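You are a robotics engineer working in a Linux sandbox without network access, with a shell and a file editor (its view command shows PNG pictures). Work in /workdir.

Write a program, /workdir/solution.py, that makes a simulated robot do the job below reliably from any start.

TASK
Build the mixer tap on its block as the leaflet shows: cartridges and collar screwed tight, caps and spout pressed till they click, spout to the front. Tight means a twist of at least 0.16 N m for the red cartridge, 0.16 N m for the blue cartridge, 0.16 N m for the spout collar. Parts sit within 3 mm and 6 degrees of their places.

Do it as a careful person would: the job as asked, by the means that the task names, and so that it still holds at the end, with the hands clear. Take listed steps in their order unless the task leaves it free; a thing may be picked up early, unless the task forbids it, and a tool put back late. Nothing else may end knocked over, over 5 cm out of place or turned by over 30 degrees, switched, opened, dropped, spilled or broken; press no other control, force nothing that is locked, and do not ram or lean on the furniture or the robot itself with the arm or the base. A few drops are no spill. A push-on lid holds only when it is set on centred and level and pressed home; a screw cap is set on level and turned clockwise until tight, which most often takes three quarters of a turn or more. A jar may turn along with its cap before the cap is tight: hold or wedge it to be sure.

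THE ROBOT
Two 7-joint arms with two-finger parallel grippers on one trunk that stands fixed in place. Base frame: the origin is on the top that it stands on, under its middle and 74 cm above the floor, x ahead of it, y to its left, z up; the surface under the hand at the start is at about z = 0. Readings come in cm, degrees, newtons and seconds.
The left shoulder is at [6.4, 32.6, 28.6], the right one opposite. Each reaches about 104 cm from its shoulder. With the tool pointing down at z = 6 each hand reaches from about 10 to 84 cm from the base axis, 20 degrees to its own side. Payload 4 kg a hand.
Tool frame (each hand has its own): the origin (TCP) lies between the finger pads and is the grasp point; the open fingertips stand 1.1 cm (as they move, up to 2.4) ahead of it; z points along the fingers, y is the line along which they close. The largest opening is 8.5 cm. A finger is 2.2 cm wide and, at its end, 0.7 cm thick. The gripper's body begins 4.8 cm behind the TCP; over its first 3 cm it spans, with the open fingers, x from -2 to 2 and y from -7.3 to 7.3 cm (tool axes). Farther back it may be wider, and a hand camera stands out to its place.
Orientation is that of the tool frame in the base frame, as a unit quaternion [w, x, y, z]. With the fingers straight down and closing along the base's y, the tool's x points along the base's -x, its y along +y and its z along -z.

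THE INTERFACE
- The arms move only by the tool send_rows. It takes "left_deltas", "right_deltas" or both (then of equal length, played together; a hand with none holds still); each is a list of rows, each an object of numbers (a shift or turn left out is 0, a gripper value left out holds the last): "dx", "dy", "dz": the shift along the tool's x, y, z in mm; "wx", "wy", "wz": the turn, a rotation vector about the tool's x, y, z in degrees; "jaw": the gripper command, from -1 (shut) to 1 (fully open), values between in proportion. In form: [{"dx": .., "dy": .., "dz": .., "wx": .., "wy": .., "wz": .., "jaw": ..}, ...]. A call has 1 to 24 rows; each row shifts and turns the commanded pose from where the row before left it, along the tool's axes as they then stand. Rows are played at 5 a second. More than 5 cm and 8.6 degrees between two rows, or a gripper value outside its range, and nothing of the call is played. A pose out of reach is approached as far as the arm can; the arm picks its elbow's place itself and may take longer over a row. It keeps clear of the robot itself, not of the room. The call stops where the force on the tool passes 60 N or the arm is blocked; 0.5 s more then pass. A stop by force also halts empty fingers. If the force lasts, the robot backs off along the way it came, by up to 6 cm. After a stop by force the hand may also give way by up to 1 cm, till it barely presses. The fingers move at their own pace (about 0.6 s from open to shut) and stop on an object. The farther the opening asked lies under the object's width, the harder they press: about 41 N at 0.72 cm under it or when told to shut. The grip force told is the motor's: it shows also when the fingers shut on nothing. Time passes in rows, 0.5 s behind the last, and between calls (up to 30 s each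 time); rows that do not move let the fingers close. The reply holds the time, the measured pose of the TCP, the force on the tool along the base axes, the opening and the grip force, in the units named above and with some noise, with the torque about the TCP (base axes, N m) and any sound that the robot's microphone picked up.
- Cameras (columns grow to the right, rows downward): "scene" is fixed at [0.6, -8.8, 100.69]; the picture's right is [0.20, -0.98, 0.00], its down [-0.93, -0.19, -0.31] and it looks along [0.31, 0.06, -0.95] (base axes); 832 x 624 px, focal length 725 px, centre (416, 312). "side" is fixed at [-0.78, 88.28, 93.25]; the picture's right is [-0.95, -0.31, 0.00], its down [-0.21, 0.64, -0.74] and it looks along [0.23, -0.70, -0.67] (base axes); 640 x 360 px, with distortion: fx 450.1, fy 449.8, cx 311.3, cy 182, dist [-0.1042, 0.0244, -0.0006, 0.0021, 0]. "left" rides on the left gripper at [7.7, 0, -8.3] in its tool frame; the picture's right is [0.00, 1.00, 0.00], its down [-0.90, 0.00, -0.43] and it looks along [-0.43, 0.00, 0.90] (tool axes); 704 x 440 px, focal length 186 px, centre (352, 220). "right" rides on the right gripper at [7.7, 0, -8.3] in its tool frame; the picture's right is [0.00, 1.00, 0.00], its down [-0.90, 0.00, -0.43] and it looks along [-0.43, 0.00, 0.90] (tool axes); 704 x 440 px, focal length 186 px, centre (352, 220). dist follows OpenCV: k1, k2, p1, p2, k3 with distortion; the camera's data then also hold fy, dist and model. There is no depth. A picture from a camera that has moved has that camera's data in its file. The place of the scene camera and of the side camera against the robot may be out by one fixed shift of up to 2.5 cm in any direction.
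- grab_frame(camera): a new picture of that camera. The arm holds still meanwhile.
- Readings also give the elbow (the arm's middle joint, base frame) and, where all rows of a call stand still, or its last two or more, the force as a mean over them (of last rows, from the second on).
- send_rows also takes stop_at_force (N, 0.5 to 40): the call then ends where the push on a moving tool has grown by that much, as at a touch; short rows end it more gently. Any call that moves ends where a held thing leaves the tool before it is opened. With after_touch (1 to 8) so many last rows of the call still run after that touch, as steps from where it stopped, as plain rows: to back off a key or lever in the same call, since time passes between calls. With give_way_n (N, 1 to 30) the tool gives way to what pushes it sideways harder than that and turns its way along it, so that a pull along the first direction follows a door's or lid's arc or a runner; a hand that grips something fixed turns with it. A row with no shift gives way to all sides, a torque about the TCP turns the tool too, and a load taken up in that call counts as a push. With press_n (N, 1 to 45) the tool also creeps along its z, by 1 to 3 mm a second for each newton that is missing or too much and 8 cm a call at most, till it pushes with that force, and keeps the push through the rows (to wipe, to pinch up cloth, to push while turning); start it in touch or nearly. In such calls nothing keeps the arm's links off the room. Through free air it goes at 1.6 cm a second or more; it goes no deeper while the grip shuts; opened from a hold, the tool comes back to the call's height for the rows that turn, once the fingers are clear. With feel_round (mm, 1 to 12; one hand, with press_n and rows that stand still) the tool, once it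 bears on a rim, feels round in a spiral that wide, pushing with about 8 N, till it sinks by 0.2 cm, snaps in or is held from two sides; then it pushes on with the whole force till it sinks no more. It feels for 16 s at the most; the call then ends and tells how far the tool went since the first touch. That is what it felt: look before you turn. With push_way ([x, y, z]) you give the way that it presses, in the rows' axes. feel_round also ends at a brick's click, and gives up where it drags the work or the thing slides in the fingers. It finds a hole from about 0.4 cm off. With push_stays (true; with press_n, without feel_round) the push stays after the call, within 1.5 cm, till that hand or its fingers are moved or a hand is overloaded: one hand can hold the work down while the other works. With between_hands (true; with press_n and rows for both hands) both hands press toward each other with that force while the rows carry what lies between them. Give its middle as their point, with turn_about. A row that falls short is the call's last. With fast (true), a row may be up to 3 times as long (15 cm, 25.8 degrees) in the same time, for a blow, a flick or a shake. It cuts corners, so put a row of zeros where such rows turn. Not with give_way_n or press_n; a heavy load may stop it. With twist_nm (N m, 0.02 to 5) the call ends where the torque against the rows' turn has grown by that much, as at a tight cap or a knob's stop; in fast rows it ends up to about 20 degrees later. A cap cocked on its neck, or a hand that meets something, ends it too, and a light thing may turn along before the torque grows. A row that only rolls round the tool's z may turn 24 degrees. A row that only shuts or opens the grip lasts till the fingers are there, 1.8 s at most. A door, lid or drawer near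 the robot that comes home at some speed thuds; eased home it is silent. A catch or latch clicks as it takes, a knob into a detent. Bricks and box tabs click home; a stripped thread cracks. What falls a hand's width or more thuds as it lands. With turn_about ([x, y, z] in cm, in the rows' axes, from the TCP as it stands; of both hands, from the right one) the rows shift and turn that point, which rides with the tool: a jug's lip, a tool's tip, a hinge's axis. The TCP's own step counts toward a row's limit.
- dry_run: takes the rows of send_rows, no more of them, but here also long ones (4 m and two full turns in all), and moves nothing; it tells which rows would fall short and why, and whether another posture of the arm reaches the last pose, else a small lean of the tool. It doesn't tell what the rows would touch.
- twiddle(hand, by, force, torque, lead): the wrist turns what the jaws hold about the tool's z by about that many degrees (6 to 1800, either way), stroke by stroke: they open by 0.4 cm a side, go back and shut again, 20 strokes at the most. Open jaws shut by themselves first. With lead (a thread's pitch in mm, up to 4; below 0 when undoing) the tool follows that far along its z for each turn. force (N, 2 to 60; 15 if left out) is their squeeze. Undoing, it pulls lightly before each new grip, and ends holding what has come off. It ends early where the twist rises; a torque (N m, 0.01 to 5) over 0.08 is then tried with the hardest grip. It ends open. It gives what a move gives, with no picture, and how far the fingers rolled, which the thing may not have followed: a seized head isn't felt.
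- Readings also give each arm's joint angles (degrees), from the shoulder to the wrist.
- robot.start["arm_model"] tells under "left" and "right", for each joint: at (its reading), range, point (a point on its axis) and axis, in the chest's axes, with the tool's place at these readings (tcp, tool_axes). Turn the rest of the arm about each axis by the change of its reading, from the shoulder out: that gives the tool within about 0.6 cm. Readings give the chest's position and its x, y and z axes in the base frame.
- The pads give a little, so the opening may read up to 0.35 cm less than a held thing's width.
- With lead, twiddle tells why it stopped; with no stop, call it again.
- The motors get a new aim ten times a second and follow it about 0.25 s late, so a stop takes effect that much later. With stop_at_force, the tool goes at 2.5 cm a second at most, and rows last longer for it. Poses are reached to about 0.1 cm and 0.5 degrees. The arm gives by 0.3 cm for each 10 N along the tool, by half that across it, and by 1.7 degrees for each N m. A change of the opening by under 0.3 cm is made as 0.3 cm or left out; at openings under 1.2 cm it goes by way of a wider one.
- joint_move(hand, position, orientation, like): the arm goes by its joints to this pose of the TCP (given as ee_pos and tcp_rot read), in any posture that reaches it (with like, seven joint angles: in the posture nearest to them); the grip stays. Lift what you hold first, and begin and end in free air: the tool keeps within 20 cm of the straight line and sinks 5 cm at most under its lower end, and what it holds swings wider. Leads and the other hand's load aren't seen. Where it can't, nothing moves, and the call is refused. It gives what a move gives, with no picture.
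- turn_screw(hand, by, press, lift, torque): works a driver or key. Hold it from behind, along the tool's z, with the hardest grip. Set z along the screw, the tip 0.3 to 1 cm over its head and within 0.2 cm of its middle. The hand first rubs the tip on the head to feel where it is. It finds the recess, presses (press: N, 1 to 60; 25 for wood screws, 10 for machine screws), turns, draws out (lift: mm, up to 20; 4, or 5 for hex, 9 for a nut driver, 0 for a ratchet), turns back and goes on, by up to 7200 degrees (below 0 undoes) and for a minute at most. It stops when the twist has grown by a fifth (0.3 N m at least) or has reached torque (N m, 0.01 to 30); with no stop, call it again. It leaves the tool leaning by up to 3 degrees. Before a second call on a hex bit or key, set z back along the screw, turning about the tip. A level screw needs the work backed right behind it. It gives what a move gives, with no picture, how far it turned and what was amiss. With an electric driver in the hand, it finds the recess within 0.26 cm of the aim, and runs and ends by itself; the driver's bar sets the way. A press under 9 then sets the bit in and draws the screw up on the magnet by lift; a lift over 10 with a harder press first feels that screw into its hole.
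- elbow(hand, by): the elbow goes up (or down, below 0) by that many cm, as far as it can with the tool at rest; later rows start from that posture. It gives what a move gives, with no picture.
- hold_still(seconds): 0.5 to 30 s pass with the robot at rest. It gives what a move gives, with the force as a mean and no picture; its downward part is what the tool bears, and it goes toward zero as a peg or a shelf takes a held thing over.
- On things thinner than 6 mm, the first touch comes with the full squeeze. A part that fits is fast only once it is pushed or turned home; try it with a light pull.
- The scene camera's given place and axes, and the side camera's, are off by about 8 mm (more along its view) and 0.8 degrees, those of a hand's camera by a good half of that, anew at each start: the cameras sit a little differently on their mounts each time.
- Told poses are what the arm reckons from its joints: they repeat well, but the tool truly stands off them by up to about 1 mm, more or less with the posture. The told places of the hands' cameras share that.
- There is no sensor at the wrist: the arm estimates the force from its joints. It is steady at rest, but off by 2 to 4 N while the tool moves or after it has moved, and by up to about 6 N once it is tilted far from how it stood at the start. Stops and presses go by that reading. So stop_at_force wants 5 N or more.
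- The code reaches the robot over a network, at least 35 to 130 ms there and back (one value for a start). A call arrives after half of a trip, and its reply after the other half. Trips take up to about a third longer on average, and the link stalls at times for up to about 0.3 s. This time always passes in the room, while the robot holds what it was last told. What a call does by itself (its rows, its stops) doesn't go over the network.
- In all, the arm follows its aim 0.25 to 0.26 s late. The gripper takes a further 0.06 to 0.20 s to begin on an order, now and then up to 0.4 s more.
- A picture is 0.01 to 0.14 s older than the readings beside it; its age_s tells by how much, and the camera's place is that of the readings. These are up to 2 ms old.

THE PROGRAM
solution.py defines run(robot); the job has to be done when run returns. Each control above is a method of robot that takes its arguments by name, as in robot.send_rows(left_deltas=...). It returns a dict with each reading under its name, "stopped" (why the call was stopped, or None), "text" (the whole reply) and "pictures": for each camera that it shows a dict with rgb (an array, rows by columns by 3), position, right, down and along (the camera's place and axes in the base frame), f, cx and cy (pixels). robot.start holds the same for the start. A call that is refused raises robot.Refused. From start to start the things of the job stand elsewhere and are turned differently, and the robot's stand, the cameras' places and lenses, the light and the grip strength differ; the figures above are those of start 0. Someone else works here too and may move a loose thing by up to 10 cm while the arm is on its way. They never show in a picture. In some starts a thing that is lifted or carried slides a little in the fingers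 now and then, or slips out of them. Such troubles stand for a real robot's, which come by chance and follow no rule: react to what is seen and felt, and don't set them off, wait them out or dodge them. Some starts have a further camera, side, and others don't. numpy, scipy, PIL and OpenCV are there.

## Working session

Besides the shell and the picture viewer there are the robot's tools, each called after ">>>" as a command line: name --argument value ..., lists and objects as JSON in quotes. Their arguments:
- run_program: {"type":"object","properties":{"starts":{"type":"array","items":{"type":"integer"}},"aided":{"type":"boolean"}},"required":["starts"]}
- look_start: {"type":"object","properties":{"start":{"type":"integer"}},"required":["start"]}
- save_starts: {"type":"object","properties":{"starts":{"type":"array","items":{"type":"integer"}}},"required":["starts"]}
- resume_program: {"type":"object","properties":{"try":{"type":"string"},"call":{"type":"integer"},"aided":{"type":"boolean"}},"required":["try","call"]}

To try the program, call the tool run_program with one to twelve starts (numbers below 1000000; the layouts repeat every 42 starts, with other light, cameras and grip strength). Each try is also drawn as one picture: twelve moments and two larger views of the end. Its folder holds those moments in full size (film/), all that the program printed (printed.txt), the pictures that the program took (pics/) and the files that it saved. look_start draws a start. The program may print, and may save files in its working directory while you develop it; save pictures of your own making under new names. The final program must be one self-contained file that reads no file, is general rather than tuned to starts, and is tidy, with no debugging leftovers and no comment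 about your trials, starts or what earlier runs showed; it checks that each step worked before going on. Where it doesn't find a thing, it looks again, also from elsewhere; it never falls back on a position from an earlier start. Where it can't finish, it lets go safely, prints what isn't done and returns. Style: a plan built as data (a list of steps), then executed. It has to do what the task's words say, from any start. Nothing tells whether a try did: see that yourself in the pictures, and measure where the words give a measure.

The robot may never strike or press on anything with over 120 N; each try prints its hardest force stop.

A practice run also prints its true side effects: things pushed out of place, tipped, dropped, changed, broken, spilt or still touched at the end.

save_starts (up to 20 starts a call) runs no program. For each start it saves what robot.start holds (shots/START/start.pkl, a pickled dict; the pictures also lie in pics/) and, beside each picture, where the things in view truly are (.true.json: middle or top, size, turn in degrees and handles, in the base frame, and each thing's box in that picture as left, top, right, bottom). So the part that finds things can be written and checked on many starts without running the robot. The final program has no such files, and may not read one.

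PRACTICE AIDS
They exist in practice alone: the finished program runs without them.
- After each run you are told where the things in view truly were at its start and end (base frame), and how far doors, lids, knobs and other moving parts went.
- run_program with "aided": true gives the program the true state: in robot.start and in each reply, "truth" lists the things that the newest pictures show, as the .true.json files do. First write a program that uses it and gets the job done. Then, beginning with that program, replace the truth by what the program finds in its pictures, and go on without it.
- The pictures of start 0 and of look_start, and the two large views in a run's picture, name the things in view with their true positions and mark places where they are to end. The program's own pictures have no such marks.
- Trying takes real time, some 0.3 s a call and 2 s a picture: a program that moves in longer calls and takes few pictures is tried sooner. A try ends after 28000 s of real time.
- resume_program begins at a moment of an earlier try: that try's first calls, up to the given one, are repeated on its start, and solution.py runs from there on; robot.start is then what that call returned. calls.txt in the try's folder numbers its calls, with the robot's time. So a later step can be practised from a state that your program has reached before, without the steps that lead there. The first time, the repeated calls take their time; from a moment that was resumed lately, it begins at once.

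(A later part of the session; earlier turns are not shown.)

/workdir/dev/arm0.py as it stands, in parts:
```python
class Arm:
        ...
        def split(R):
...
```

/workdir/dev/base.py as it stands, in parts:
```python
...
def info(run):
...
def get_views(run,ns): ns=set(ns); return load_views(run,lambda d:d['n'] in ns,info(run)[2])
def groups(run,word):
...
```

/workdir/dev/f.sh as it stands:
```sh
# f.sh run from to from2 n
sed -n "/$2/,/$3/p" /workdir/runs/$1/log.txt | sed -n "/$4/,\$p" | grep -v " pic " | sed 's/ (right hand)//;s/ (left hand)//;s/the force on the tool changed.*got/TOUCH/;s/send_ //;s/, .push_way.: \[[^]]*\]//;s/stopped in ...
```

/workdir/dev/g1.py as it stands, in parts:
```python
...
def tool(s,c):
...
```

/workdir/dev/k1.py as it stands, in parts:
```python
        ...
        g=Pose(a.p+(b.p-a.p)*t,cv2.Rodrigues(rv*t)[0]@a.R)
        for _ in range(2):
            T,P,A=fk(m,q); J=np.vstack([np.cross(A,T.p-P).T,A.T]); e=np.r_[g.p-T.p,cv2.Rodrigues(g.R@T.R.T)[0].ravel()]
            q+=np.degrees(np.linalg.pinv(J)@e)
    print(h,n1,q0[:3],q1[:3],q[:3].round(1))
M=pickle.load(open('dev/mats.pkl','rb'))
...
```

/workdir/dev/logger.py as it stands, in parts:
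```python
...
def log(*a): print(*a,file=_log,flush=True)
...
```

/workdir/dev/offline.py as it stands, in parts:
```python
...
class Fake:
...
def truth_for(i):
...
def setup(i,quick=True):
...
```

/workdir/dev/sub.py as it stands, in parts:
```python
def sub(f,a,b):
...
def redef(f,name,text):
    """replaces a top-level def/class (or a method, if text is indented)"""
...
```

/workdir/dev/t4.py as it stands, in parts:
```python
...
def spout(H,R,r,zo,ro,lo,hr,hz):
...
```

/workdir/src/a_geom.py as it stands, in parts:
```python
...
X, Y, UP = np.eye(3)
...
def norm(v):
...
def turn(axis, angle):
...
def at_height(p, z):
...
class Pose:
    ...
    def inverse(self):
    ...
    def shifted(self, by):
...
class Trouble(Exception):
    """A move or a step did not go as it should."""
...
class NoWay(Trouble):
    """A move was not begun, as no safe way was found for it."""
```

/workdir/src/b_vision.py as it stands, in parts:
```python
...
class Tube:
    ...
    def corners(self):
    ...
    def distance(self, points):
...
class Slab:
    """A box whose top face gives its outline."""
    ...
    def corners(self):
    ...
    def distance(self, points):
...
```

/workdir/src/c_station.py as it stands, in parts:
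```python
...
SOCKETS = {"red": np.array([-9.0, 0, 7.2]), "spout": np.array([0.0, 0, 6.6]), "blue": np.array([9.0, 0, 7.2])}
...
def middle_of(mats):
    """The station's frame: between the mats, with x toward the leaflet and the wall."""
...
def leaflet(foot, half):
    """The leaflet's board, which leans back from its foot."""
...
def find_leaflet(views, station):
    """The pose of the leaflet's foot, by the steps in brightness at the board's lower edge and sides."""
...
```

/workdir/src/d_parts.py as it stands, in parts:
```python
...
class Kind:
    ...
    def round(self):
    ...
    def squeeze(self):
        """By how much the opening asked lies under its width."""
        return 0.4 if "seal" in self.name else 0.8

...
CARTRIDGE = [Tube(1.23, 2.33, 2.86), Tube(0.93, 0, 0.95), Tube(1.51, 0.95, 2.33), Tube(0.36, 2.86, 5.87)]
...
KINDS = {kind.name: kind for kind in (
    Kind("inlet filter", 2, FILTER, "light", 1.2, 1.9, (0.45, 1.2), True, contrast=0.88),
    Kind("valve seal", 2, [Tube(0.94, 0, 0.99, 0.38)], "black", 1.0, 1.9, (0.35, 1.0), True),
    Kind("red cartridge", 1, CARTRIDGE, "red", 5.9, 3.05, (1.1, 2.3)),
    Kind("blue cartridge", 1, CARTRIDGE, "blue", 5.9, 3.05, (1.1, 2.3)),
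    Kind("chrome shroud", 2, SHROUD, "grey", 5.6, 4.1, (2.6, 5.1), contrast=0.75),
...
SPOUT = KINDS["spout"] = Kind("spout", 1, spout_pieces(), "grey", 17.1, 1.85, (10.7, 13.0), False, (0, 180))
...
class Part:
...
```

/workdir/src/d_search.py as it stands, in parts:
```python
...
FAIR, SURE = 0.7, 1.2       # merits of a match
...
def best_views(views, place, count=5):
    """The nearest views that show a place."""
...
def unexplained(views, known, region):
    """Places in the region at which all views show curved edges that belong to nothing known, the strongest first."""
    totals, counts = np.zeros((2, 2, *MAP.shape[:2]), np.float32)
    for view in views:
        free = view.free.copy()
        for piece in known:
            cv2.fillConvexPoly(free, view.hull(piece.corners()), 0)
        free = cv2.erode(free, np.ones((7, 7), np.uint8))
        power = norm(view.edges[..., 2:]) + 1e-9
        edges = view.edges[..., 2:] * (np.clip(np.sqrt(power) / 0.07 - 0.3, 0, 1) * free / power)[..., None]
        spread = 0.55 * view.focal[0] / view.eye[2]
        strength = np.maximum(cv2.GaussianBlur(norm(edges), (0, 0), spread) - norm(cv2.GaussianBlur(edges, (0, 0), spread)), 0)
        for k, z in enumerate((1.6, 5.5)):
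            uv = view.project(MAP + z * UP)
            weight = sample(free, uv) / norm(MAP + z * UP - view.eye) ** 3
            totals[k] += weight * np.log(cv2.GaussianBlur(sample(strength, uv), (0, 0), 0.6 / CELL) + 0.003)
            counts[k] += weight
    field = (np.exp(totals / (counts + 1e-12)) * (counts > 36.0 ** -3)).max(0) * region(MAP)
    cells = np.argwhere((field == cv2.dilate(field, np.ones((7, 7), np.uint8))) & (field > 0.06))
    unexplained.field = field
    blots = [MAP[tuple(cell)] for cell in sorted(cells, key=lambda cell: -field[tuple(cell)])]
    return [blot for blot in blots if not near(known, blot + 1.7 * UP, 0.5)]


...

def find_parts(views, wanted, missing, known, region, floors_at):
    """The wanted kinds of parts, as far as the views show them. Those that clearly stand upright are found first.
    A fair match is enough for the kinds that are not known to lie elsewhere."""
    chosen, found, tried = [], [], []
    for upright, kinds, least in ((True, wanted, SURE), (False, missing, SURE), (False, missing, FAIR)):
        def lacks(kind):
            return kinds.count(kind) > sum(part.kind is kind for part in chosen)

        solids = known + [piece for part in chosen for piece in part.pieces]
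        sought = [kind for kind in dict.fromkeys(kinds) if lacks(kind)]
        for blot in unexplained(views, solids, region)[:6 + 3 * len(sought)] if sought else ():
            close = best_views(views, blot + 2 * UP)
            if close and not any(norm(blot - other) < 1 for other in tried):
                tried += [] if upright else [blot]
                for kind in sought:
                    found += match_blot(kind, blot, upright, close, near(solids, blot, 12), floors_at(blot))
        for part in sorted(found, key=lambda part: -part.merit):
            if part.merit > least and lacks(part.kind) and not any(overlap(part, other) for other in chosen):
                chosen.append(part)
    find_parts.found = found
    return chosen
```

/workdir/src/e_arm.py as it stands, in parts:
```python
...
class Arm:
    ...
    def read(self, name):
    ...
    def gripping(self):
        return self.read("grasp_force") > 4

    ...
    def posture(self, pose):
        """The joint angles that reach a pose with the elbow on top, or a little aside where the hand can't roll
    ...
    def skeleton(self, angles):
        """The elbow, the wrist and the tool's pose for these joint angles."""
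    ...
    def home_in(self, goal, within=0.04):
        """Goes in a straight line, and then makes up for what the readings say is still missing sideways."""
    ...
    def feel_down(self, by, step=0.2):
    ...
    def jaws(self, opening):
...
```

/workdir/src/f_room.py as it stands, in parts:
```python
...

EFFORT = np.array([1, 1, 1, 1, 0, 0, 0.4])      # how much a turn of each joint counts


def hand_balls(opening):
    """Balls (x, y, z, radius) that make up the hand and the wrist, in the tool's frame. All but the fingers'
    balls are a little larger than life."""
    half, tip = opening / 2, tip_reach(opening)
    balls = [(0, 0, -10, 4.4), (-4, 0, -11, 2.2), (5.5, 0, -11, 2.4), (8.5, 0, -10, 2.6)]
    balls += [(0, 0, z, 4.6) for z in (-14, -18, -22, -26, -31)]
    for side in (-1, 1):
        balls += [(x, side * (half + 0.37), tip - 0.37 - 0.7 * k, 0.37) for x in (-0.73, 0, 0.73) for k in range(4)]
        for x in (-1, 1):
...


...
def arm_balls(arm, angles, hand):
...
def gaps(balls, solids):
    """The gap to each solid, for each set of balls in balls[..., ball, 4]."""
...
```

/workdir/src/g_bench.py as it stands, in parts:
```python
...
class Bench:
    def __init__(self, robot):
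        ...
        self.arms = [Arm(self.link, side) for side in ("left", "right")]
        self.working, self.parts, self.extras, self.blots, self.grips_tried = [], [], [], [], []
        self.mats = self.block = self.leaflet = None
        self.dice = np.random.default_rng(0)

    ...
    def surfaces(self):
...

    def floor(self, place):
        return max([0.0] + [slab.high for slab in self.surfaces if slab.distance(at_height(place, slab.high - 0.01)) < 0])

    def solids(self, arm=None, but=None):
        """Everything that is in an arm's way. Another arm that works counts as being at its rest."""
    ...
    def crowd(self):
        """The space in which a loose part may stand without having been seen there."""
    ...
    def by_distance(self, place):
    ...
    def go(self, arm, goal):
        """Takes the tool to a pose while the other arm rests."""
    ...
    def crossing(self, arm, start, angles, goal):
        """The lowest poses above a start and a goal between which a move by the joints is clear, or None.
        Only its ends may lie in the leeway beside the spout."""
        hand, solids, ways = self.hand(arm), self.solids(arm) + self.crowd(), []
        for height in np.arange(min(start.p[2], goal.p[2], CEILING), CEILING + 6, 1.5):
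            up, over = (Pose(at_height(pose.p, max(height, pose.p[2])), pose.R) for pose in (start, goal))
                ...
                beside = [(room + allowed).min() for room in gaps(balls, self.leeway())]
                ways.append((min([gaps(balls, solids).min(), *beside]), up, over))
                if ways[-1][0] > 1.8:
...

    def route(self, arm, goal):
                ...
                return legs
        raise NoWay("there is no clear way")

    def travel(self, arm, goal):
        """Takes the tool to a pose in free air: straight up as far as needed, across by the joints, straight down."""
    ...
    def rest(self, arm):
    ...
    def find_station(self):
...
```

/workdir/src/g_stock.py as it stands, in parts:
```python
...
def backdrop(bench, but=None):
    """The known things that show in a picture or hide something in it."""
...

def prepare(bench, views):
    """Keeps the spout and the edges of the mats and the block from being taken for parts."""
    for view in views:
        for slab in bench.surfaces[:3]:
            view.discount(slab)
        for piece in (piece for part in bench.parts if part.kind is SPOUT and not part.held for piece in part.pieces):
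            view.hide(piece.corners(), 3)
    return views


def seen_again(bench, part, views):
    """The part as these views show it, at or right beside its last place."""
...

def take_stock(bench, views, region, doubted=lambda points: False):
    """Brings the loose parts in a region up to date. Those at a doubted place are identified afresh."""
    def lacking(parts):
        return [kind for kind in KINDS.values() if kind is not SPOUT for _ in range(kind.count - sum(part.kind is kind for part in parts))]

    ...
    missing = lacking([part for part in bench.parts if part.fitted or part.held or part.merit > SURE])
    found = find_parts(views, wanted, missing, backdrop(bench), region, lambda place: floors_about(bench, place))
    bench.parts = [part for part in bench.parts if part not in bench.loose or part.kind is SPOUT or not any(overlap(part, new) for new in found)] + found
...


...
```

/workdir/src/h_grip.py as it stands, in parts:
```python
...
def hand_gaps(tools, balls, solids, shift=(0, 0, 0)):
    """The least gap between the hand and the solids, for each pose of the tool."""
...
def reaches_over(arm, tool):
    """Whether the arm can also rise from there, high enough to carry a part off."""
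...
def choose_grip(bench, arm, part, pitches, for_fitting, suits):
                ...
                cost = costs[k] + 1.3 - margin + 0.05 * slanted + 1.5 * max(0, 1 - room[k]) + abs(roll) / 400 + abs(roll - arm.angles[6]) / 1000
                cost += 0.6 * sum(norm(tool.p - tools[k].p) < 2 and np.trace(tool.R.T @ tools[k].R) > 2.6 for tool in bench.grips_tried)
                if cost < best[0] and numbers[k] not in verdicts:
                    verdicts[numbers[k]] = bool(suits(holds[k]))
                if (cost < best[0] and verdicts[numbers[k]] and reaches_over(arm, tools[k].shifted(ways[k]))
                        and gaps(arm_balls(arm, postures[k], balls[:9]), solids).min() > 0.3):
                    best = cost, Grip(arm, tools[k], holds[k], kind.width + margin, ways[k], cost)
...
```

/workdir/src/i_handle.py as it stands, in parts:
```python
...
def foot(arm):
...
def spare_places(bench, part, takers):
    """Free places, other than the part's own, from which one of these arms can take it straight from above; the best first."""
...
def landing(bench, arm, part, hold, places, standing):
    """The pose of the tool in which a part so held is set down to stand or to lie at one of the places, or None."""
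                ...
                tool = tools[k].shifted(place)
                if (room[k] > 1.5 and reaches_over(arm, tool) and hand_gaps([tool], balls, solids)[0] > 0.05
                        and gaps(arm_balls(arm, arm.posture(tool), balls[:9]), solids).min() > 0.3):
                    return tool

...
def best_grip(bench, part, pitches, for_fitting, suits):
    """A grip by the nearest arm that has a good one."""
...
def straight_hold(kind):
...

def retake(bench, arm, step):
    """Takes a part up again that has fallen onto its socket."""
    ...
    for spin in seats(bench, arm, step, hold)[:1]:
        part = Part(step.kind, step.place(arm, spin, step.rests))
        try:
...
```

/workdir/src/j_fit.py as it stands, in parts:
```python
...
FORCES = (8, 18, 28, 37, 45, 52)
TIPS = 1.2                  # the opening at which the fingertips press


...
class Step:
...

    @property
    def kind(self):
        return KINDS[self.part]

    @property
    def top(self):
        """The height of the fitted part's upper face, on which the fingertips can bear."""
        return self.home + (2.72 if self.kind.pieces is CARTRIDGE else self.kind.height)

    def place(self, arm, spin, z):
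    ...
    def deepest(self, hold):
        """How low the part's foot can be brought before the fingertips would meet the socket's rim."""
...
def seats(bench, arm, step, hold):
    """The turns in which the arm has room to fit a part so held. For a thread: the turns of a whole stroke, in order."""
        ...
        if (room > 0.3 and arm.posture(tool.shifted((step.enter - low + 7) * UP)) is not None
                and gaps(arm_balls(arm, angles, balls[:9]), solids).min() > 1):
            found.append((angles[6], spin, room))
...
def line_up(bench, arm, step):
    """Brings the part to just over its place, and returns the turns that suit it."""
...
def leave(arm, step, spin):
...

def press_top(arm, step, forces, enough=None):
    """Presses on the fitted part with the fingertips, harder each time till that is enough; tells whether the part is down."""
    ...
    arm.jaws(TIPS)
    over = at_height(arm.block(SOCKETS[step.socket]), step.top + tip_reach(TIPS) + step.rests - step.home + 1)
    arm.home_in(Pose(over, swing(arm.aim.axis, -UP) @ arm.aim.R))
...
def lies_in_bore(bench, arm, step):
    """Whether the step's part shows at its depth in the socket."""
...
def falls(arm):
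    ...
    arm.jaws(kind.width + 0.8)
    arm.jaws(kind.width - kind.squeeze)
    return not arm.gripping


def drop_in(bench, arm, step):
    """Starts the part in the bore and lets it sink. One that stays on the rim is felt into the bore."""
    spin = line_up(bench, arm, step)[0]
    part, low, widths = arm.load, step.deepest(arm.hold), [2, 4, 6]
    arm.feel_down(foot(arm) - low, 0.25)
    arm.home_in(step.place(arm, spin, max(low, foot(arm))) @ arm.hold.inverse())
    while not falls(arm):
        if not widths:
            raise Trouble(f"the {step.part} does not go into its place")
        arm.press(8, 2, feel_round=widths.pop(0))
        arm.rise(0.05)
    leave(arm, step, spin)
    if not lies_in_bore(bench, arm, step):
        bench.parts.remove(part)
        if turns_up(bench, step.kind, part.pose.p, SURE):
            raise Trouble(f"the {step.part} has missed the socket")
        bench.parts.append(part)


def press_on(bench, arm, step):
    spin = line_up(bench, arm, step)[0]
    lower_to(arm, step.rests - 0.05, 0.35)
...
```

View /workdir/dev/out/a.png

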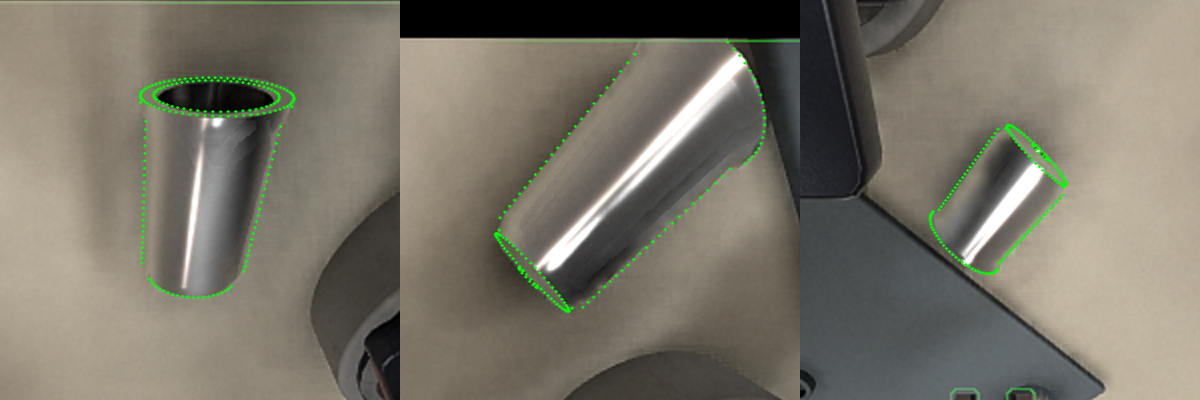

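```bash
cd /workdir && sed -n '1,200p' src/c_station.py | grep -v '^$' | head -60; cat > dev/t12.py <<'E'
exec(open('/workdir/dev/offline.py').read().split("if __name__")[0])
out={}
for i in [*range(36),78,*range(37,42)]:
    T=truth_for(i); f=Fake(i); B=b=Bench(f); b.find_station(); S=middle_of(b.mats).inverse()
    d=[(round(float(min(s.distance(at_height(t['centre'],.5)) for s in b.surfaces[:2])),1),t['name'][-6:],S(t['centre'])[:2].round(0).tolist()) for t in T if t['name'] in KINDS]
    out[i]=dict(mats=[(m.p,m.R) for m in b.mats],block=(b.block.p,b.block.R))
    print(i,max(d),'x',min(x[2][0] for x in d),max(x[2][0] for x in d),'y',min(x[2][1] for x in d),max(x[2][1] for x in d),'mat',S(b.mats[0].p)[1].round(),'base',S([0,0,0])[:2].round(),[(t['name'],S(t['centre'])[:2].round().tolist()) for t in T if t['name'] not in KINDS and t['name']!='mixer body'],flush=True)
pickle.dump(out,open('/workdir/dev/stations.pkl','wb'))
E
python3 dev/t12.py | cut -c1-150
```

```text
# ----------------------------------------------------------------------------------------------
# The station: mats, block, leaflet and wall
# ----------------------------------------------------------------------------------------------
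MAT = Slab((14.45, 9.45), 0.0, 1.0)
PLATE = Slab((16.0, 6.5), 0.0, 1.6)
SOCKETS = {"red": np.array([-9.0, 0, 7.2]), "spout": np.array([0.0, 0, 6.6]), "blue": np.array([9.0, 0, 7.2])}
RINGS = {name: Tube(1.6, 4.0 - rim[2], 0.0, 1.35 if name == "spout" else 1.1, "high") for name, rim in SOCKETS.items()}
BODY = [PLATE, Slab((11.6, 2.6), 1.6, 4.0), *(replace(RINGS[name], frame=offset(*rim)) for name, rim in SOCKETS.items())]
LABELS = [Slab((1.85, 1.08), 1.6, 1.6, offset(x, -4.6)) for x in (-9, 9)]
MARKS = [PLATE, *BODY[2:], *LABELS]
CELL = 0.5
MAP_X, MAP_Y = np.arange(-15, 100, CELL), np.arange(-95, 95, CELL)
MAP = np.stack(np.broadcast_arrays(MAP_X[:, None], MAP_Y, 0.0), -1)
def level(place, yaw):
    return Pose(at_height(place, 0), turn(UP, yaw))
def from_above(view, z):
    """The picture's log colour laid out on the level plane at height z, and where it is known."""
    uv = view.project(MAP + z * UP)
    return sample(cv2.GaussianBlur(view.tone(), (0, 0), 0.8), uv), sample(view.free, uv) > 0
def brightening(views, z, spread):
    """The direction in which the plane gets brighter, as strong as the views agree on a sharp step."""
    total = np.zeros((*MAP.shape[:2], 2), np.float32)
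    for view in views:
        tone, known = from_above(view, z)
        slope = np.dstack(np.gradient(tone.mean(-1))) * cv2.erode(known.astype(np.uint8), np.ones((3, 3)))[..., None]
        size = norm(slope)[..., None]
        slope = slope * size / (size ** 2 + 0.06 ** 2)
        total += cv2.GaussianBlur(slope, (0, 0), spread * (1 if view.tool else 2) / CELL)
    return total
def rectangle_scores(field, half, yaws):
    """For each yaw and map cell: how well a dark rectangle on a brighter ground fits there."""
    reach = int(norm(half) / CELL) + 2
    scores = []
    for yaw in yaws:
        R = turn(UP, yaw)[:2, :2]
        stencil = np.zeros((2 * reach + 1, 2 * reach + 1, 2), np.float32)
        for k, side in itertools.product((0, 1), (-1, 1)):
            along = np.arange(1 - half[k], half[k] - 1, CELL)
            cells = np.round((np.outer(along, R[:, k]) + side * half[1 - k] * R[:, 1 - k]) / CELL).astype(int) + reach
            np.add.at(stencil, (cells[:, 0], cells[:, 1]), side * R[:, 1 - k] / len(along) / 4)
        scores.append(sum(cv2.filter2D(field[..., k], -1, stencil[..., k], borderType=cv2.BORDER_CONSTANT) for k in (0, 1)))
    return np.array(scores)
def find_mats(views):
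    """The two mats lie parallel, to the left and right of the block."""
    yaws = np.arange(-64, 65, 2)
    best = (0, None)
    for yaw, score in zip(yaws, rectangle_scores(brightening(views, MAT.high, 0.7), MAT.half, yaws)):
        cells = np.argwhere(score == cv2.dilate(score, np.ones((15, 15))))
        cells = cells[np.argsort(-score[tuple(cells.T)])[:8]]
        for a, b in itertools.permutations(map(tuple, cells), 2):
            ahead, aside, _ = (MAP[a] - MAP[b]) @ turn(UP, yaw)
            merit = np.sqrt(max(score[a], 0) * max(score[b], 0))
            if abs(ahead) < 12 and 42 < aside < 80 and merit > best[0]:
                best = merit, [level(MAP[a], yaw), level(MAP[b], yaw)]
    return best
def middle_of(mats):
    """The station's frame: between the mats, with x toward the leaflet and the wall."""
    return Pose((mats[0].p + mats[1].p) / 2, turn(UP, np.mean([bearing(mat.R[:, 0]) for mat in mats])))
def leaflet(foot, half):
    """The leaflet's board, which leans back from its foot."""
0 (1.7, 'filter', [-16.0, 28.0]) x -16.0 12.0 y -37.0 40.0 mat 29.0 base [-34.   2.] []
1 (2.6, 't bush', [6.0, 42.0]) x -16.0 19.0 y -36.0 42.0 mat 30.0 base [-34.   9.] []
2 (1.1, 'e seal', [-15.0, 38.0]) x -15.0 15.0 y -34.0 38.0 mat 28.0 base [-33.  12.] []
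3 (2.3, 't seal', [9.0, 41.0]) x -14.0 14.0 y -34.0 41.0 mat 29.0 base [-17.  48.] []
4 (1.8, 'filter', [4.0, 40.0]) x -16.0 15.0 y -39.0 40.0 mat 29.0 base [-37.   9.] []
5 (5.4, 'shroud', [-7.0, -44.0]) x -18.0 14.0 y -44.0 40.0 mat 29.0 base [-36.   1.] []
6 (2.3, 't seal', [6.0, 17.0]) x -16.0 13.0 y -38.0 39.0 mat 29.0 base [-33.  -4.] []
7 (4.7, 'shroud', [-15.0, 43.0]) x -16.0 13.0 y -36.0 43.0 mat 29.0 base [-33.   5.] []
8 (4.3, 'shroud', [-19.0, 36.0]) x -19.0 17.0 y -33.0 36.0 mat 28.0 base [-32.   3.] []
9 (5.8, 'shroud', [-13.0, -43.0]) x -18.0 18.0 y -43.0 35.0 mat 27.0 base [-35.  -4.] []
10 (3.3, 'filter', [15.0, -42.0]) x -16.0 15.0 y -42.0 40.0 mat 29.0 base [-35.  -9.] []
11 (2.1, 'filter', [-5.0, 41.0]) x -16.0 16.0 y -36.0 41.0 mat 29.0 base [-33.   1.] []
12 (1.5, 't bush', [11.0, 40.0]) x -14.0 13.0 y -40.0 40.0 mat 29.0 base [-37.  -1.] []
13 (3.8, 'e seal', [9.0, -17.0]) x -16.0 13.0 y -38.0 40.0 mat 30.0 base [-34.   6.] []
14 (2.3, 't bush', [-14.0, 42.0]) x -17.0 13.0 y -40.0 42.0 mat 30.0 base [-35.  19.] []
15 (5.5, 'shroud', [-14.0, -44.0]) x -15.0 17.0 y -44.0 35.0 mat 29.0 base [-35.   3.] []
16 (2.8, 'e seal', [-12.0, 41.0]) x -16.0 14.0 y -35.0 41.0 mat 29.0 base [-35.  14.] []
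17 (2.4, 't seal', [14.0, 42.0]) x -15.0 14.0 y -35.0 42.0 mat 30.0 base [-33.   7.] []
18 (1.3, 'e seal', [16.0, -20.0]) x -12.0 16.0 y -37.0 39.0 mat 29.0 base [-33.  14.] []
19 (2.9, 'filter', [-17.0, 22.0]) x -17.0 13.0 y -35.0 40.0 mat 28.0 base [-35.  12.] []
20 (2.4, 'e seal', [1.0, 40.0]) x -17.0 13.0 y -34.0 40.0 mat 29.0 base [-34.   7.] []
21 (4.2, 'filter', [-4.0, 43.0]) x -13.0 16.0 y -42.0 43.0 mat 29.0 base [-34.   8.] []
22 (5.6, 'shroud', [-16.0, 14.0]) x -16.0 16.0 y -35.0 33.0 mat 29.0 base [-32.  10.] []
23 (4.2, 'shroud', [8.0, 42.0]) x -18.0 16.0 y -35.0 42.0 mat 29.0 base [-33.   6.] []
24 (4.4, 'filter', [-15.0, -16.0]) x -15.0 15.0 y -36.0 41.0 mat 30.0 base [-36.  13.] []
25 (3.8, 't bush', [-7.0, 17.0]) x -17.0 18.0 y -36.0 36.0 mat 31.0 base [-35.  11.] []
26 (4.8, 'shroud', [-19.0, -39.0]) x -19.0 11.0 y -39.0 42.0 mat 28.0 base [-34.   8.] []
27 (1.8, 't seal', [-12.0, 41.0]) x -13.0 14.0 y -40.0 41.0 mat 30.0 base [-32.   8.] []
28 (6.0, 'shroud', [-18.0, -44.0]) x -18.0 11.0 y -44.0 40.0 mat 29.0 base [-32.   6.] []
29 (1.1, 'e seal', [-14.0, -20.0]) x -15.0 12.0 y -39.0 39.0 mat 29.0 base [-36.   9.] []
30 (2.2, 'filter', [-12.0, -18.0]) x -12.0 14.0 y -39.0 41.0 mat 30.0 base [-35.  16.] []
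31 (4.9, 'shroud', [-7.0, 43.0]) x -15.0 13.0 y -38.0 43.0 mat 29.0 base [-33.  15.] []
32 (2.6, 'filter', [-16.0, 27.0]) x -16.0 16.0 y -37.0 40.0 mat 29.0 base [-36.  13.] []
33 (1.6, 't seal', [1.0, 39.0]) x -14.0 14.0 y -36.0 39.0 mat 28.0 base [-34.   7.] []
34 (1.5, 'filter', [5.0, 19.0]) x -13.0 17.0 y -38.0 36.0 mat 30.0 base [-33.   5.] []
35 (5.9, 'shroud', [-0.0, 44.0]) x -14.0 16.0 y -40.0 44.0 mat 29.0 base [-12.  48.] []
78 (5.4, 'shroud', [-3.0, 43.0]) x -13.0 17.0 y -35.0 43.0 mat 28.0 base [-34.  12.] []
37 (5.1, 'shroud', [1.0, 44.0]) x -15.0 16.0 y -37.0 44.0 mat 29.0 base [-36.   7.] []
38 (1.7, 't seal', [16.0, 26.0]) x -16.0 16.0 y -40.0 37.0 mat 29.0 base [-32.  -6.] []
39 (1.6, 't seal', [17.0, 38.0]) x -13.0 17.0 y -36.0 38.0 mat 28.0 base [-34.   9.] []
40 (1.3, 'e seal', [16.0, -19.0]) x -15.0 16.0 y -35.0 35.0 mat 29.0 base [-33.  14.] []
41 (5.1, 'shroud', [-9.0, 42.0]) x -16.0 17.0 y -41.0 42.0 mat 27.0 base [-34.   8.] []
```

```bash
cd /workdir && sh dev/f.sh 025_start35 "^stock 751" "FITTED spout seal" "take spout" 60 | grep -v joint | cut -c1-200; grep -h -A7 "^take .* seal" runs/02[345]*/log.txt | grep "send_  t" | grep -o "o [12]\.[0-9]* [1-9][0-9]*" | sort | uniq -c | awk '{printf "%s/%s ", $3, $4}'
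```

```text
take spout seal right [ 50.51 -37.02   0.5 ] tilt 0 tool 0 hold [0.   0.   2.77] cost 0.2 | true [50.5, -37.1, 0.5] tilt 180 yaw -15.0 z [0.0, 1.0]
753 r  [50.5, -37.0, 6.26] F [-1.5, -1.3, 1.3] o 1.52 0 
754 r  [50.51, -37.0, 6.25] F [-1.5, -1.2, 1.4] o 3.72 0 
  sighted [-0.06 -0.04] 0.67
756 r {'saf': 7} [50.48, -37.02, 2.73] F [-1.5, -1.2, 1.7] o 3.72 0 
757 r  [50.49, -37.02, 2.77] F [-1.5, -1.1, 1.8] o 2.32 0 
758 r  [50.49, -37.02, 2.76] F [-1.5, -1.3, 1.7] o 3.72 0 
TROUBLE in take : the fingers did not shut on the spout seal
STEP spout seal spout cpu 228
759 r  [50.56, -37.03, 11.78] F [-0.7, -1.1, 0.6] o 3.76 0 
760 r  [50.57, -37.03, 11.78] F [-0.9, -1.1, 1.0] o 1.52 0 
stock 766 1s blots 2
take spout seal right [ 50.49 -37.     0.5 ] tilt 0 tool 0 hold [0.   0.   2.77] cost 0.1 | true [50.5, -37.1, 0.5] tilt 180 yaw -15.0 z [0.0, 1.0]
767 r  [40.95, -33.79, 12.25] F [-1.1, -0.6, 0.3] o 1.56 0 
769 r  [50.5, -36.96, 6.3] F [-0.9, -0.9, 1.0] o 1.52 0 
770 r  [50.51, -36.96, 6.29] F [-1.3, -0.6, 1.0] o 3.72 0 
  sighted [-0. -0.] 0.63
772 r {'saf': 7} [50.5, -36.96, 2.68] F [-1.1, -0.4, -0.4] o 3.72 0 
773 r  [50.48, -36.98, 2.79] F [-0.9, -0.5, -0.2] o 2.16 12  1: the held thing left the tool
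774 r  [50.54, -37.0, 6.5] F [-0.7, 0.1, 1.1] o 2.04 0  5: the held thing left the tool
TROUBLE in take : the spout seal has slipped
STEP spout seal spout cpu 231
775 r  [50.57, -36.99, 6.49] F [-1.4, -1.0, 0.6] o 3.24 0 
776 r  [50.51, -37.0, 15.53] F [-1.0, 0.6, 0.4] o 3.24 0 
777 r  [50.57, -37.01, 15.52] F [-0.9, 0.3, 0.5] o 1.52 0 
LOOK AROUND [ 50.54 -37.     6.5 ]
782 r  [37.57, -34.89, 16.73] F [-0.1, -0.2, 0.8] o 1.52 0 
784 r  [37.58, -49.02, 13.71] F [-1.5, -1.1, 0.2] o 1.52 0 
stock 787 1s blots 2
793 r  [40.87, -33.77, 10.46] F [-1.2, -0.5, 1.1] o 1.52 0 
stock 794 1s blots 2
take spout seal right [ 50.43 -36.97   0.5 ] tilt 0 tool 0 hold [0.   0.   2.77] cost 0.2 | true None
795 r  [40.89, -33.74, 12.35] F [-0.9, -0.3, 1.0] o 1.52 0 
797 r  [50.46, -36.94, 6.27] F [-0.7, 0.2, 0.8] o 1.52 0 
798 r  [50.38, -36.94, 6.25] F [-0.6, -0.1, 0.8] o 3.72 0 
  sighted [-0.02  0.02] 0.64
800 r {'saf': 7} [50.43, -37.0, 2.71] F [-1.1, -0.8, 1.2] o 3.72 0 
801 r  [50.46, -36.97, 2.72] F [-1.4, -1.2, 1.6] o 2.12 11 
802 r  [50.44, -36.95, 7.27] F [-1.2, -0.3, 1.3] o 2.2 7 
803 r  [50.41, -36.98, 13.29] F [-0.6, -0.3, 1.0] o 2.2 8 
805 r  [36.18, -33.32, 12.31] F [-1.7, -0.4, 0.4] o 2.2 8 
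  true in hand (array([ 0.04, -0.03, -0.01]), 180)
  in hand [-0.03  0.    0.  ] agree 0.41
807 r {'saf': 14} [36.21, -33.32, 9.79] F [-1.6, -0.7, 0.6] o 2.2 8 
  lined up; spins 36
808 r {'saf': 7} [36.16, -33.33, 9.07] F [-1.2, -0.8, -0.3] o 2.2 8 

1.66/11 1.68/13 1.7/11 1.7/13 1.72/16 1.75/9 1.76/13 1.76/7 1.76/8 1.77/11 1.78/8 1.79/10 1.8/10 1.8/7 1.8/9 2.12/7 2.16/10 2.18/6 2.18/7 2.23/8 2.24/7 
```

```bash
cd /workdir && sh dev/f.sh 025_start9 "STEP valve seal" "LOOK AROUND" "take valve" 70 | grep -v joint | cut -c1-230 | tail -42; cat dev/e13.py | cut -c1-250
```

```text
166 r  [35.43, 0.55, 10.57] F [-0.1, -1.6, -0.3] o 1.8 11 
  lined up; spins 36
167 r {'saf': 7} [35.45, 0.54, 9.97] F [-0.1, -2.4, 0.9] o 1.8 11 
168 r {'saf': 14} [35.45, 0.54, 9.97] F [-0.2, -2.6, 0.5] o 1.8 10 
169 r  [35.45, 0.54, 9.97] F [-0.2, -2.4, 0.5] o 2.72 0 
170 r  [35.44, 0.54, 9.97] F [-0.2, -2.4, 0.7] o 1.8 10 
171 r {'press_n': 8, 'feel_round': 2} [35.48, 0.39, 9.83] F [-0.4, 4.8, 6.3] o 1.8 10  the right tool went since the first touch: [0.03, -0.16, -0.11]
172 r  [35.42, 0.29, 9.87] F [0.3, 5.0, 0.8] o 1.8 11 
173 r  [35.43, 0.28, 9.85] F [0.4, -0.3, -1.0] o 2.72 0 
174 r  [35.43, 0.28, 9.85] F [0.3, -0.3, -1.1] o 1.53 0 
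175 r  [35.43, 0.28, 9.84] F [0.4, -0.3, -1.0] o 2.72 0 
176 r  [35.42, -0.07, 13.52] F [1.8, -0.6, -1.4] o 2.72 0 
177 r  [35.43, -0.09, 13.48] F [2.0, -0.9, -0.8] o 1.53 0 
  in bore True 0.45
  FITTED valve seal [35.4, 0.4, 5.7] tilt 0 yaw 155.0 z [5.2, 6.2] socket [35.42  0.37]
STEP valve seal blue cpu 40
183 r  [30.56, -8.48, 22.48] F [1.8, -0.7, -1.3] o 1.53 0 
stock 191 5s sea1.1 han1.2 blots 0
take valve seal left [47.5 21.7  1.5] tilt 0 tool 0 hold [0.   0.   2.79] cost 0.0 | true [47.6, 21.7, 1.5] tilt 0 yaw -165.0 z [1.0, 2.0]
193 l  [47.44, 21.7, 7.27] F [0.8, 0.0, 1.9] o 1.43 0 
194 l  [47.44, 21.7, 7.29] F [1.0, 0.0, 1.9] o 3.16 0 
  sighted [0.01 0.03] 0.66
196 l {'saf': 7} [47.52, 21.64, 3.78] F [-0.3, -1.8, 1.3] o 3.16 0 
197 l  [47.52, 21.65, 3.81] F [0.0, -1.7, 1.9] o 1.8 10 
198 l  [47.51, 21.69, 8.3] F [-0.6, -1.8, 1.6] o 1.8 10 
199 l  [47.53, 21.7, 12.85] F [0.1, -0.9, 0.4] o 1.8 10 
  true in hand (array([ 0.13,  0.03, -0.06]), 1)
  in hand [-0.03  0.    0.  ] agree 0.44
202 l {'saf': 14} [19.2, 8.12, 10.46] F [0.1, -1.0, 1.1] o 1.8 10 
  lined up; spins 36
203 l {'saf': 7} [19.2, 8.11, 9.83] F [-0.9, 0.1, 4.7] o 1.8 10 
204 l {'saf': 14} [19.2, 8.12, 9.82] F [-0.5, -0.9, 1.8] o 1.8 10 
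205 l  [19.2, 8.12, 9.82] F [-0.5, -1.0, 1.6] o 2.72 0 
206 l  [19.2, 8.12, 9.81] F [-0.3, -1.6, 1.1] o 1.77 9 
207 l {'press_n': 8, 'feel_round': 2} [19.24, 8.2, 9.64] F [2.0, 1.5, 2.0] o 1.53 2  2: the held thing left the tool the left tool went since the first touch: [0.01, 0.08
TROUBLE in drop_in : the valve seal has slipped
STEP valve seal blue cpu 48
208 l  [19.18, 8.07, 9.64] F [0.8, -0.2, 1.2] o 2.72 0 
209 l  [19.18, 8.11, 18.7] F [0.0, 0.7, 0.1] o 2.72 0 
210 l  [19.19, 8.11, 18.68] F [0.0, 0.6, 0.2] o 1.53 0 
LOOK AROUND [19.24  8.2   9.64]

exec(open('/workdir/dev/ev.py').read())
from collections import defaultdict
S=defaultdict(list)
for run in sys.argv[1:] or R23:
    mats,block,_,_=info(run); D=[d for d in metas(run) if d['tag'].startswith('over')]
    for v in get_views(run,[d['n'] for d in D]):
        k=KINDS[v.meta['tag'][5:]]; c=[t for t in v.meta['truth'] if t['name']==k.name and norm(t['centre']-v.tool.p)<7]
        if not c: continue
        t=c[0]; pose=Pose(t['centre']-k.height/2*UP,turn(UP,t['yaw'])); x,y,z=v.tool.R.T
        drops=np.arange(-2.5 if 'shr' in k.name else 0,min(k.height,3.5),.25); shifts=np.outer(np.arange(-1.2,1.21,.04),x)
        sc=scan(k.pieces,[v],pose.p-np.outer(drops,UP),np.tile(pose.R,(len(drops),1,1)),shifts,spacing=.15); k0=np.abs(drops).argmin()
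        own=sc[k0,norm(shifts)<.26].max()
        name=min(SOCKETS,key=lambda s:norm((block(SOCKETS[s])-pose.p)[:2])); scr=placed(k.pieces,pose)+[p for u in v.meta['truth'] if u['name'] in KINDS and u is not t and norm(u['centre']-block.p)<17 for p in placed(KINDS[u['name']].pieces,tpose(u))
        P=[PLATE,*BODY[2:],*LABELS]; f=refine(P,block,[v],(.2,.2,0,0,0,.3),scr+placed(BODY[1:2],block),spacing=.15); g=refine(P,block@level((1.5,1.5),3),[v],(.2,.2,0,0,0,.3),scr+placed(BODY[1:2],block),spacing=.15)
        S[k.name].append((own,sc.max()/own,agreement(P,f,[v],scr+placed(BODY[1:2],block)),agreement(P,g,[v],scr+placed(BODY[1:2],block)),norm(f.p-block.p)))
for k in S: a=np.array(S[k]); print(short(k),len(a),'own',np.percentile(a[:,0],[0,50]),'ratio',np.sort(a[:,1])[-3:],'block',np.percentile(a[:,2],[0,50]),'wrong',a[:,3].max().round(2),'shift',a[:,4].max().round(2))
```

```bash
cd /workdir && cat > dev/t12.py <<'E'
import os; os.environ['V']='1'
exec(open('/workdir/dev/offline.py').read().split("if __name__")[0])
b,f=setup(45); run='025_start45'
b.mats,b.block,_,sp=info(run); b.leaflet=leaflet(find_leaflet(get_views(run,[d['n'] for d in groups(run,'survey')[0]]),middle_of(b.mats)),21.6)
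import re
q=[re.search(r'q \[(.*?)\]',l)[1] for l in open(f'runs/{run}/log.txt') if re.match(r'\d+ l joint',l)][-1]
f.r['left_joint angles']=np.array(q.split(),float); b.link.readings=f.r
print('left',q,b.arms[0].skeleton(b.arms[0].angles)[:2])
p=[p for p in b.parts if p.kind.name=='spout seal'][0]; b.parts=[x for x in b.parts if 'spout' in x.kind.name]
a=b.arms[1]; print(middle_of(b.mats).inverse()([25.4,9.8,0]),middle_of(b.mats).inverse()(b.leaflet.frame.p))
for h in range(0,360,45):
    R=turn(UP,h)@turn(Y,30); p.pose=Pose(np.array([25.4,9.76,1.05])-R[:,2]*.5,R); places=spare_places(b,p,b.working)
    g=best_grip(b,p,[x for x in range(-170,181,10) if abs(abs(x)-30)<46],False,lambda arm,hold:landing(b,arm,p,hold,places,True))
    print(h,g and (round(g.cost,1),g.tool.axis))
    if g:
        try: b.travel(a,g.tool.shifted(g.way)); b.rest(a)
        except NoWay: print('NOWAY')
print([(k,type(s).__name__) for k,s in enumerate(b.solids(a)) if s is b.leaflet])
E
python3 dev/t12.py
```

```text
left  100   12 -130   91    9   97 -110 (array([ 4.48, 24.38, 69.72]), array([-15.78,  48.13,  73.39]))
[ 7.56 40.63  0.  ] [25.8   5.27 13.42]
0 (np.float64(1.7), array([-0.5 ,  0.  , -0.87]))
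45 (np.float64(2.0), array([-0.02, -0.33, -0.94]))
90 (np.float64(1.6), array([ 0.17, -0.21, -0.96]))
135 (np.float64(0.3), array([ 0.35, -0.35, -0.87]))
  noway right [ 24. -59.  24.] [25. 11.  7.] [(0.2, 39, [6.0, 33.0, 29.0], '23/24'), (-0.6, 39, [6.0, 33.0, 29.0], '23/24'), (-1.4, 39, [6.0, 33.0, 29.0], '23/24')]
NOWAY
180 (np.float64(2.0), array([ 0.24, -0.22, -0.94]))
225 (np.float64(1.7), array([ 0.14, -0.1 , -0.98]))
270 (np.float64(1.6), array([ 0.  ,  0.5 , -0.87]))
315 (np.float64(0.9), array([-0.35,  0.35, -0.87]))
[(17, 'Slab')]
```

```bash
cd /workdir && python3 - <<'E'
exec(open('/workdir/dev/sub.py').read())
# ways
sub('g_bench','''        self.working, self.parts, self.extras, self.blots, self.grips_tried = [], [], [], [], []
''','''        self.working, self.parts, self.extras, self.blots = [], [], [], []
        self.grips_tried, self.dead_ends = [], []
''')
sub('g_bench','''        Only its ends may lie in the leeway beside the spout."""
        hand, solids, ways = self.hand(arm), self.solids(arm) + self.crowd(), []
''','''        Only its ends may lie in the leeway beside the spout. It may stay as near to a tall thing as the start is."""
        hand, solids, ways = self.hand(arm), self.solids(arm) + self.crowd(), []
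        tall = np.array([solid.corners()[:, 2].max() > 25 for solid in solids])
        slack = tall * np.maximum(1 - gaps(arm_balls(arm, angles, hand), solids), 0)
''')
sub('g_bench','''min([gaps(balls, solids).min(), *beside])''','''min([*gaps(balls, solids).min(1) + slack, *beside])''')
sub('g_bench','''        raise NoWay("there is no clear way")''','''        self.dead_ends.append(goal)
        raise NoWay("there is no clear way")''')
redef('h_grip','reaches_over','''def alike(a, b, within):
    return norm((a.p - b.p)[:2]) < within and np.trace(a.R.T @ b.R) > 2.6


def can_leave(bench, arm, tool, solids):
    """Whether the arm has room there, and can rise high enough to carry a part off."""
    for z in np.arange(tool.p[2], max(21, tool.p[2] + 1), 2):
        angles, needed = arm.posture(Pose(at_height(tool.p, z), tool.R)), min(0.3 + 0.1 * (z - tool.p[2]), 0.9)
        if angles is None or z <= max(15, tool.p[2]) and gaps(arm_balls(arm, angles, WRIST), solids).min() < needed:
            return False
    return not any(alike(tool, goal, 5) for goal in bench.dead_ends)
''')
sub('h_grip','''sum(norm(tool.p - tools[k].p) < 2 and np.trace(tool.R.T @ tools[k].R) > 2.6 for tool in bench.grips_tried)''','''sum(alike(tool, tools[k], 2) for tool in bench.grips_tried)''')
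sub('h_grip','''                if (cost < best[0] and verdicts[numbers[k]] and reaches_over(arm, tools[k].shifted(ways[k]))
                        and gaps(arm_balls(arm, postures[k], balls[:9]), solids).min() > 0.3):''','''                if (cost < best[0] and verdicts[numbers[k]] and gaps(arm_balls(arm, postures[k], WRIST), solids).min() > 0.3
                        and can_leave(bench, arm, tools[k].shifted(ways[k]), solids)):''')
sub('i_handle','''                if (room[k] > 1.5 and reaches_over(arm, tool) and hand_gaps([tool], balls, solids)[0] > 0.05
                        and gaps(arm_balls(arm, arm.posture(tool), balls[:9]), solids).min() > 0.3):
''','''                if room[k] > 1.5 and can_leave(bench, arm, tool, solids) and hand_gaps([tool], balls, solids)[0] > 0.05:
''')
sub('j_fit','gaps(arm_balls(arm, angles, balls[:9]), solids)','gaps(arm_balls(arm, angles, WRIST), solids)')
sub('f_room','''    balls = [(0, 0, -10, 4.4), (-4, 0, -11, 2.2), (5.5, 0, -11, 2.4), (8.5, 0, -10, 2.6)]
    balls += [(0, 0, z, 4.6) for z in (-14, -18, -22, -26, -31)]
''','''    balls = list(WRIST)
''')
sub('f_room','''each joint counts
''','''each joint counts
WRIST = np.array([(0, 0, -10, 4.4), (-4, 0, -11, 2.2), (5.5, 0, -11, 2.4), (8.5, 0, -10, 2.6), *((0, 0, z, 4.6) for z in (-14, -18, -22, -26, -31))])
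''')
sub('i_handle','''    arm.jaws(kind.width - kind.squeeze)
    if not arm.gripping or''','''    for _ in range(2):
        if not arm.gripping:
            arm.jaws(kind.width - kind.squeeze)
    if not arm.gripping or''')
sub('d_parts','return 0.4 if "seal" in self.name else 0.8','return 0.22 * self.width if "seal" in self.name else 0.8')
sub('e_arm','self.read("grasp_force") > 4','self.read("grasp_force") > 3.5')
# search
sub('g_stock','''def take_stock(bench, views, region, doubted=lambda points: False):
    """Brings the loose parts in a region up to date. Those at a doubted place are identified afresh."""
''','''def take_stock(bench, views, area, doubted=lambda points: False):
    """Brings the loose parts in an area of the station up to date. Those at a doubted place are identified afresh."""
    def region(points):
        return area(points) & (bench.top.distance(points) < 0)

''')
sub('g_stock','''    prepare(bench, views)
    for part in bench.loose:
        if part.kind is not SPOUT and region(part.middle) and best_views(views, part.middle):
            again = None if doubted(part.middle) else seen_again(bench, part, views)
            bench.parts.remove(part)
            if again and again.merit > SURE:
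                bench.parts.append(again)
''','''    views, earlier = prepare(bench, views), []
    for part in bench.loose:
        if part.kind is not SPOUT and region(part.middle) and best_views(views, part.middle):
            again = seen_again(bench, part, views)
            bench.parts.remove(part)
            (bench.parts if again.merit > SURE and not doubted(part.middle) else earlier).append(again)
''')
sub('g_stock','find_parts(views, wanted, missing, backdrop(bench)','find_parts(views, wanted, missing, earlier, backdrop(bench)')
sub('g_bench','''    def floor(self, place):''','''    @property
    def top(self):
        """The space over the station's stretch of the table."""
        return Slab((32, norm(self.mats[0].p - self.mats[1].p) / 2 + 27), -1.0, 20.0, middle_of(self.mats))

    def floor(self, place):''')
sub('d_search','def find_parts(views, wanted, missing, known, region, floors_at):','def find_parts(views, wanted, missing, earlier, known, region, floors_at):')
sub('d_search','''not known to lie elsewhere."""''','''not known to lie elsewhere. Earlier finds get the benefit of the doubt."""''')
sub('d_search','''        for part in sorted(found, key=lambda part: -part.merit):''','''        for part in sorted(found + earlier * (not upright), key=lambda part: -part.merit * (1.15 if part in earlier else 1)):''')
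sub('d_search','''    find_parts.found = found
''','')
sub('d_search','''    unexplained.field = field
''','')
# drop-in
sub('j_fit','''        """The height of the fitted part's upper face, on which the fingertips can bear."""
        return self.home + (2.72 if self.kind.pieces is CARTRIDGE else self.kind.height)''','''        """The height at which the fingertips bear on the fitted part, or on the rim above it."""
        return max(self.home + (2.72 if self.kind.pieces is CARTRIDGE else self.kind.height), SOCKETS[self.socket][2])''')
redef('j_fit','falls','''def tap_down(bench, step):
    """Taps on the socket's mouth, to free a part that is cocked in it. Returns the arm if something lies on the rim."""
    hold = straight_hold(step.kind)
    for arm in bench.by_distance(bench.block(SOCKETS[step.socket])):
        for spin in seats(bench, arm, step, hold)[:1]:
            bench.go(arm, step.place(arm, spin, step.top + 3) @ hold.inverse())
            return None if press_top(arm, step, FORCES[:2], tips=step.kind.width - 1.3) else arm
''')
redef('j_fit','drop_in','''def drop_in(bench, arm, step):
    """Starts the part in the bore and lets it sink."""
    spin = line_up(bench, arm, step)[0]
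    part, low = arm.load, step.deepest(arm.hold)
    arm.feel_down(foot(arm) - low, 0.25)
    arm.home_in(step.place(arm, spin, max(low, foot(arm))) @ arm.hold.inverse())
    leave(arm, step, spin)
    bench.parts.remove(part)
    see_it_in(bench, arm, step)


def see_it_in(bench, arm, step):
    """Makes sure that a part which has left the fingers over its socket lies in the bore."""
    if not lies_in_bore(bench, arm, step):
        taker = tap_down(bench, step)
        if taker and retake(bench, taker, step, step.enter):
            return drop_in(bench, taker, step)
        if taker or not lies_in_bore(bench, arm, step):
            raise Trouble(f"the {step.part} has missed the socket")
    bench.parts.append(Part(step.kind, step.place(arm, 0, step.home), fitted=True))
''')
sub('j_fit','''def press_top(arm, step, forces, enough=None):''','''def press_top(arm, step, forces, enough=None, tips=1.2):''')
s=open('src/j_fit.py').read().replace('TIPS = 1.2                  # the opening at which the fingertips press\n','').replace('TIPS','tips').replace('step.rests - step.home + 1)','step.rests - step.home + 1.5)'); open('src/j_fit.py','w').write(s)
sub('i_handle','def retake(bench, arm, step):','def retake(bench, arm, step, z):')
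sub('i_handle','step.place(arm, spin, step.rests))','step.place(arm, spin, z))')
E
cat dev/e14.py | cut -c1-260; grep -h "in bore" runs/02[345]*/log.txt | awk '{printf "%s ", $4}'
```

```text
exec(open('/workdir/dev/ev.py').read())
from collections import defaultdict
S=defaultdict(list); ims=[];Ls=[]
for run in sys.argv[1:] or R23:
    mats,block,_,_=info(run)
    for d in metas(run):
        for name in SOCKETS:
            rim=block(SOCKETS[name]); e=np.array(d['position'])-rim
            if 'tool' in d and 11<angle_between(e,UP)<24 and norm(e)<17:
                top=max([4.0]+[t['foot_top_z'][1] for t in d['truth'] if t['name'] in KINDS and norm((t['centre']-rim)[:2])<1])
                v=get_views(run,[d['n']])[0]
                if top>6.3 or not v.sees(rim+grid(1.2,.6)).all(): continue
                R=refine([RINGS[name]],offset(*rim),[v],(.3,.3,0,0,0,0),spacing=.1); scr=placed([RINGS[name]],R); r=RINGS[name].bore-.16; o=[]
                for z in (4.0,5.05,6.2):
                    P=[Tube(r,z-.01,z,0,'high')]; q=refine(P,offset(*R.p[:2]),[v],(.05,.05,0,0,0,0),scr,(1.5,1)); o.append(agreement(P,q,[v],scr))
                S[name=='spout',top].append(o); ims.append(draw(v,[],R.p,30,1.6,1.3,False)); Ls.append(f"{top}")
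for k in S: print(k,*np.array(S[k])[:12])
sheet(ims[:48],12,'dev/out/a.jpg',1,Ls[:48])
0.44 0.51 0.5 0.17 0.49 0.46 0.52 0.47 0.92 0.44 0.47 0.45 0.45 0.92 0.5 0.49 0.48 0.49 0.92 0.43 0.44 0.42 0.43 0.38 0.41 0.5 0.45 0.38 0.49 0.43 0.36 0.88 0.49 0.41 0.45 0.19 
```

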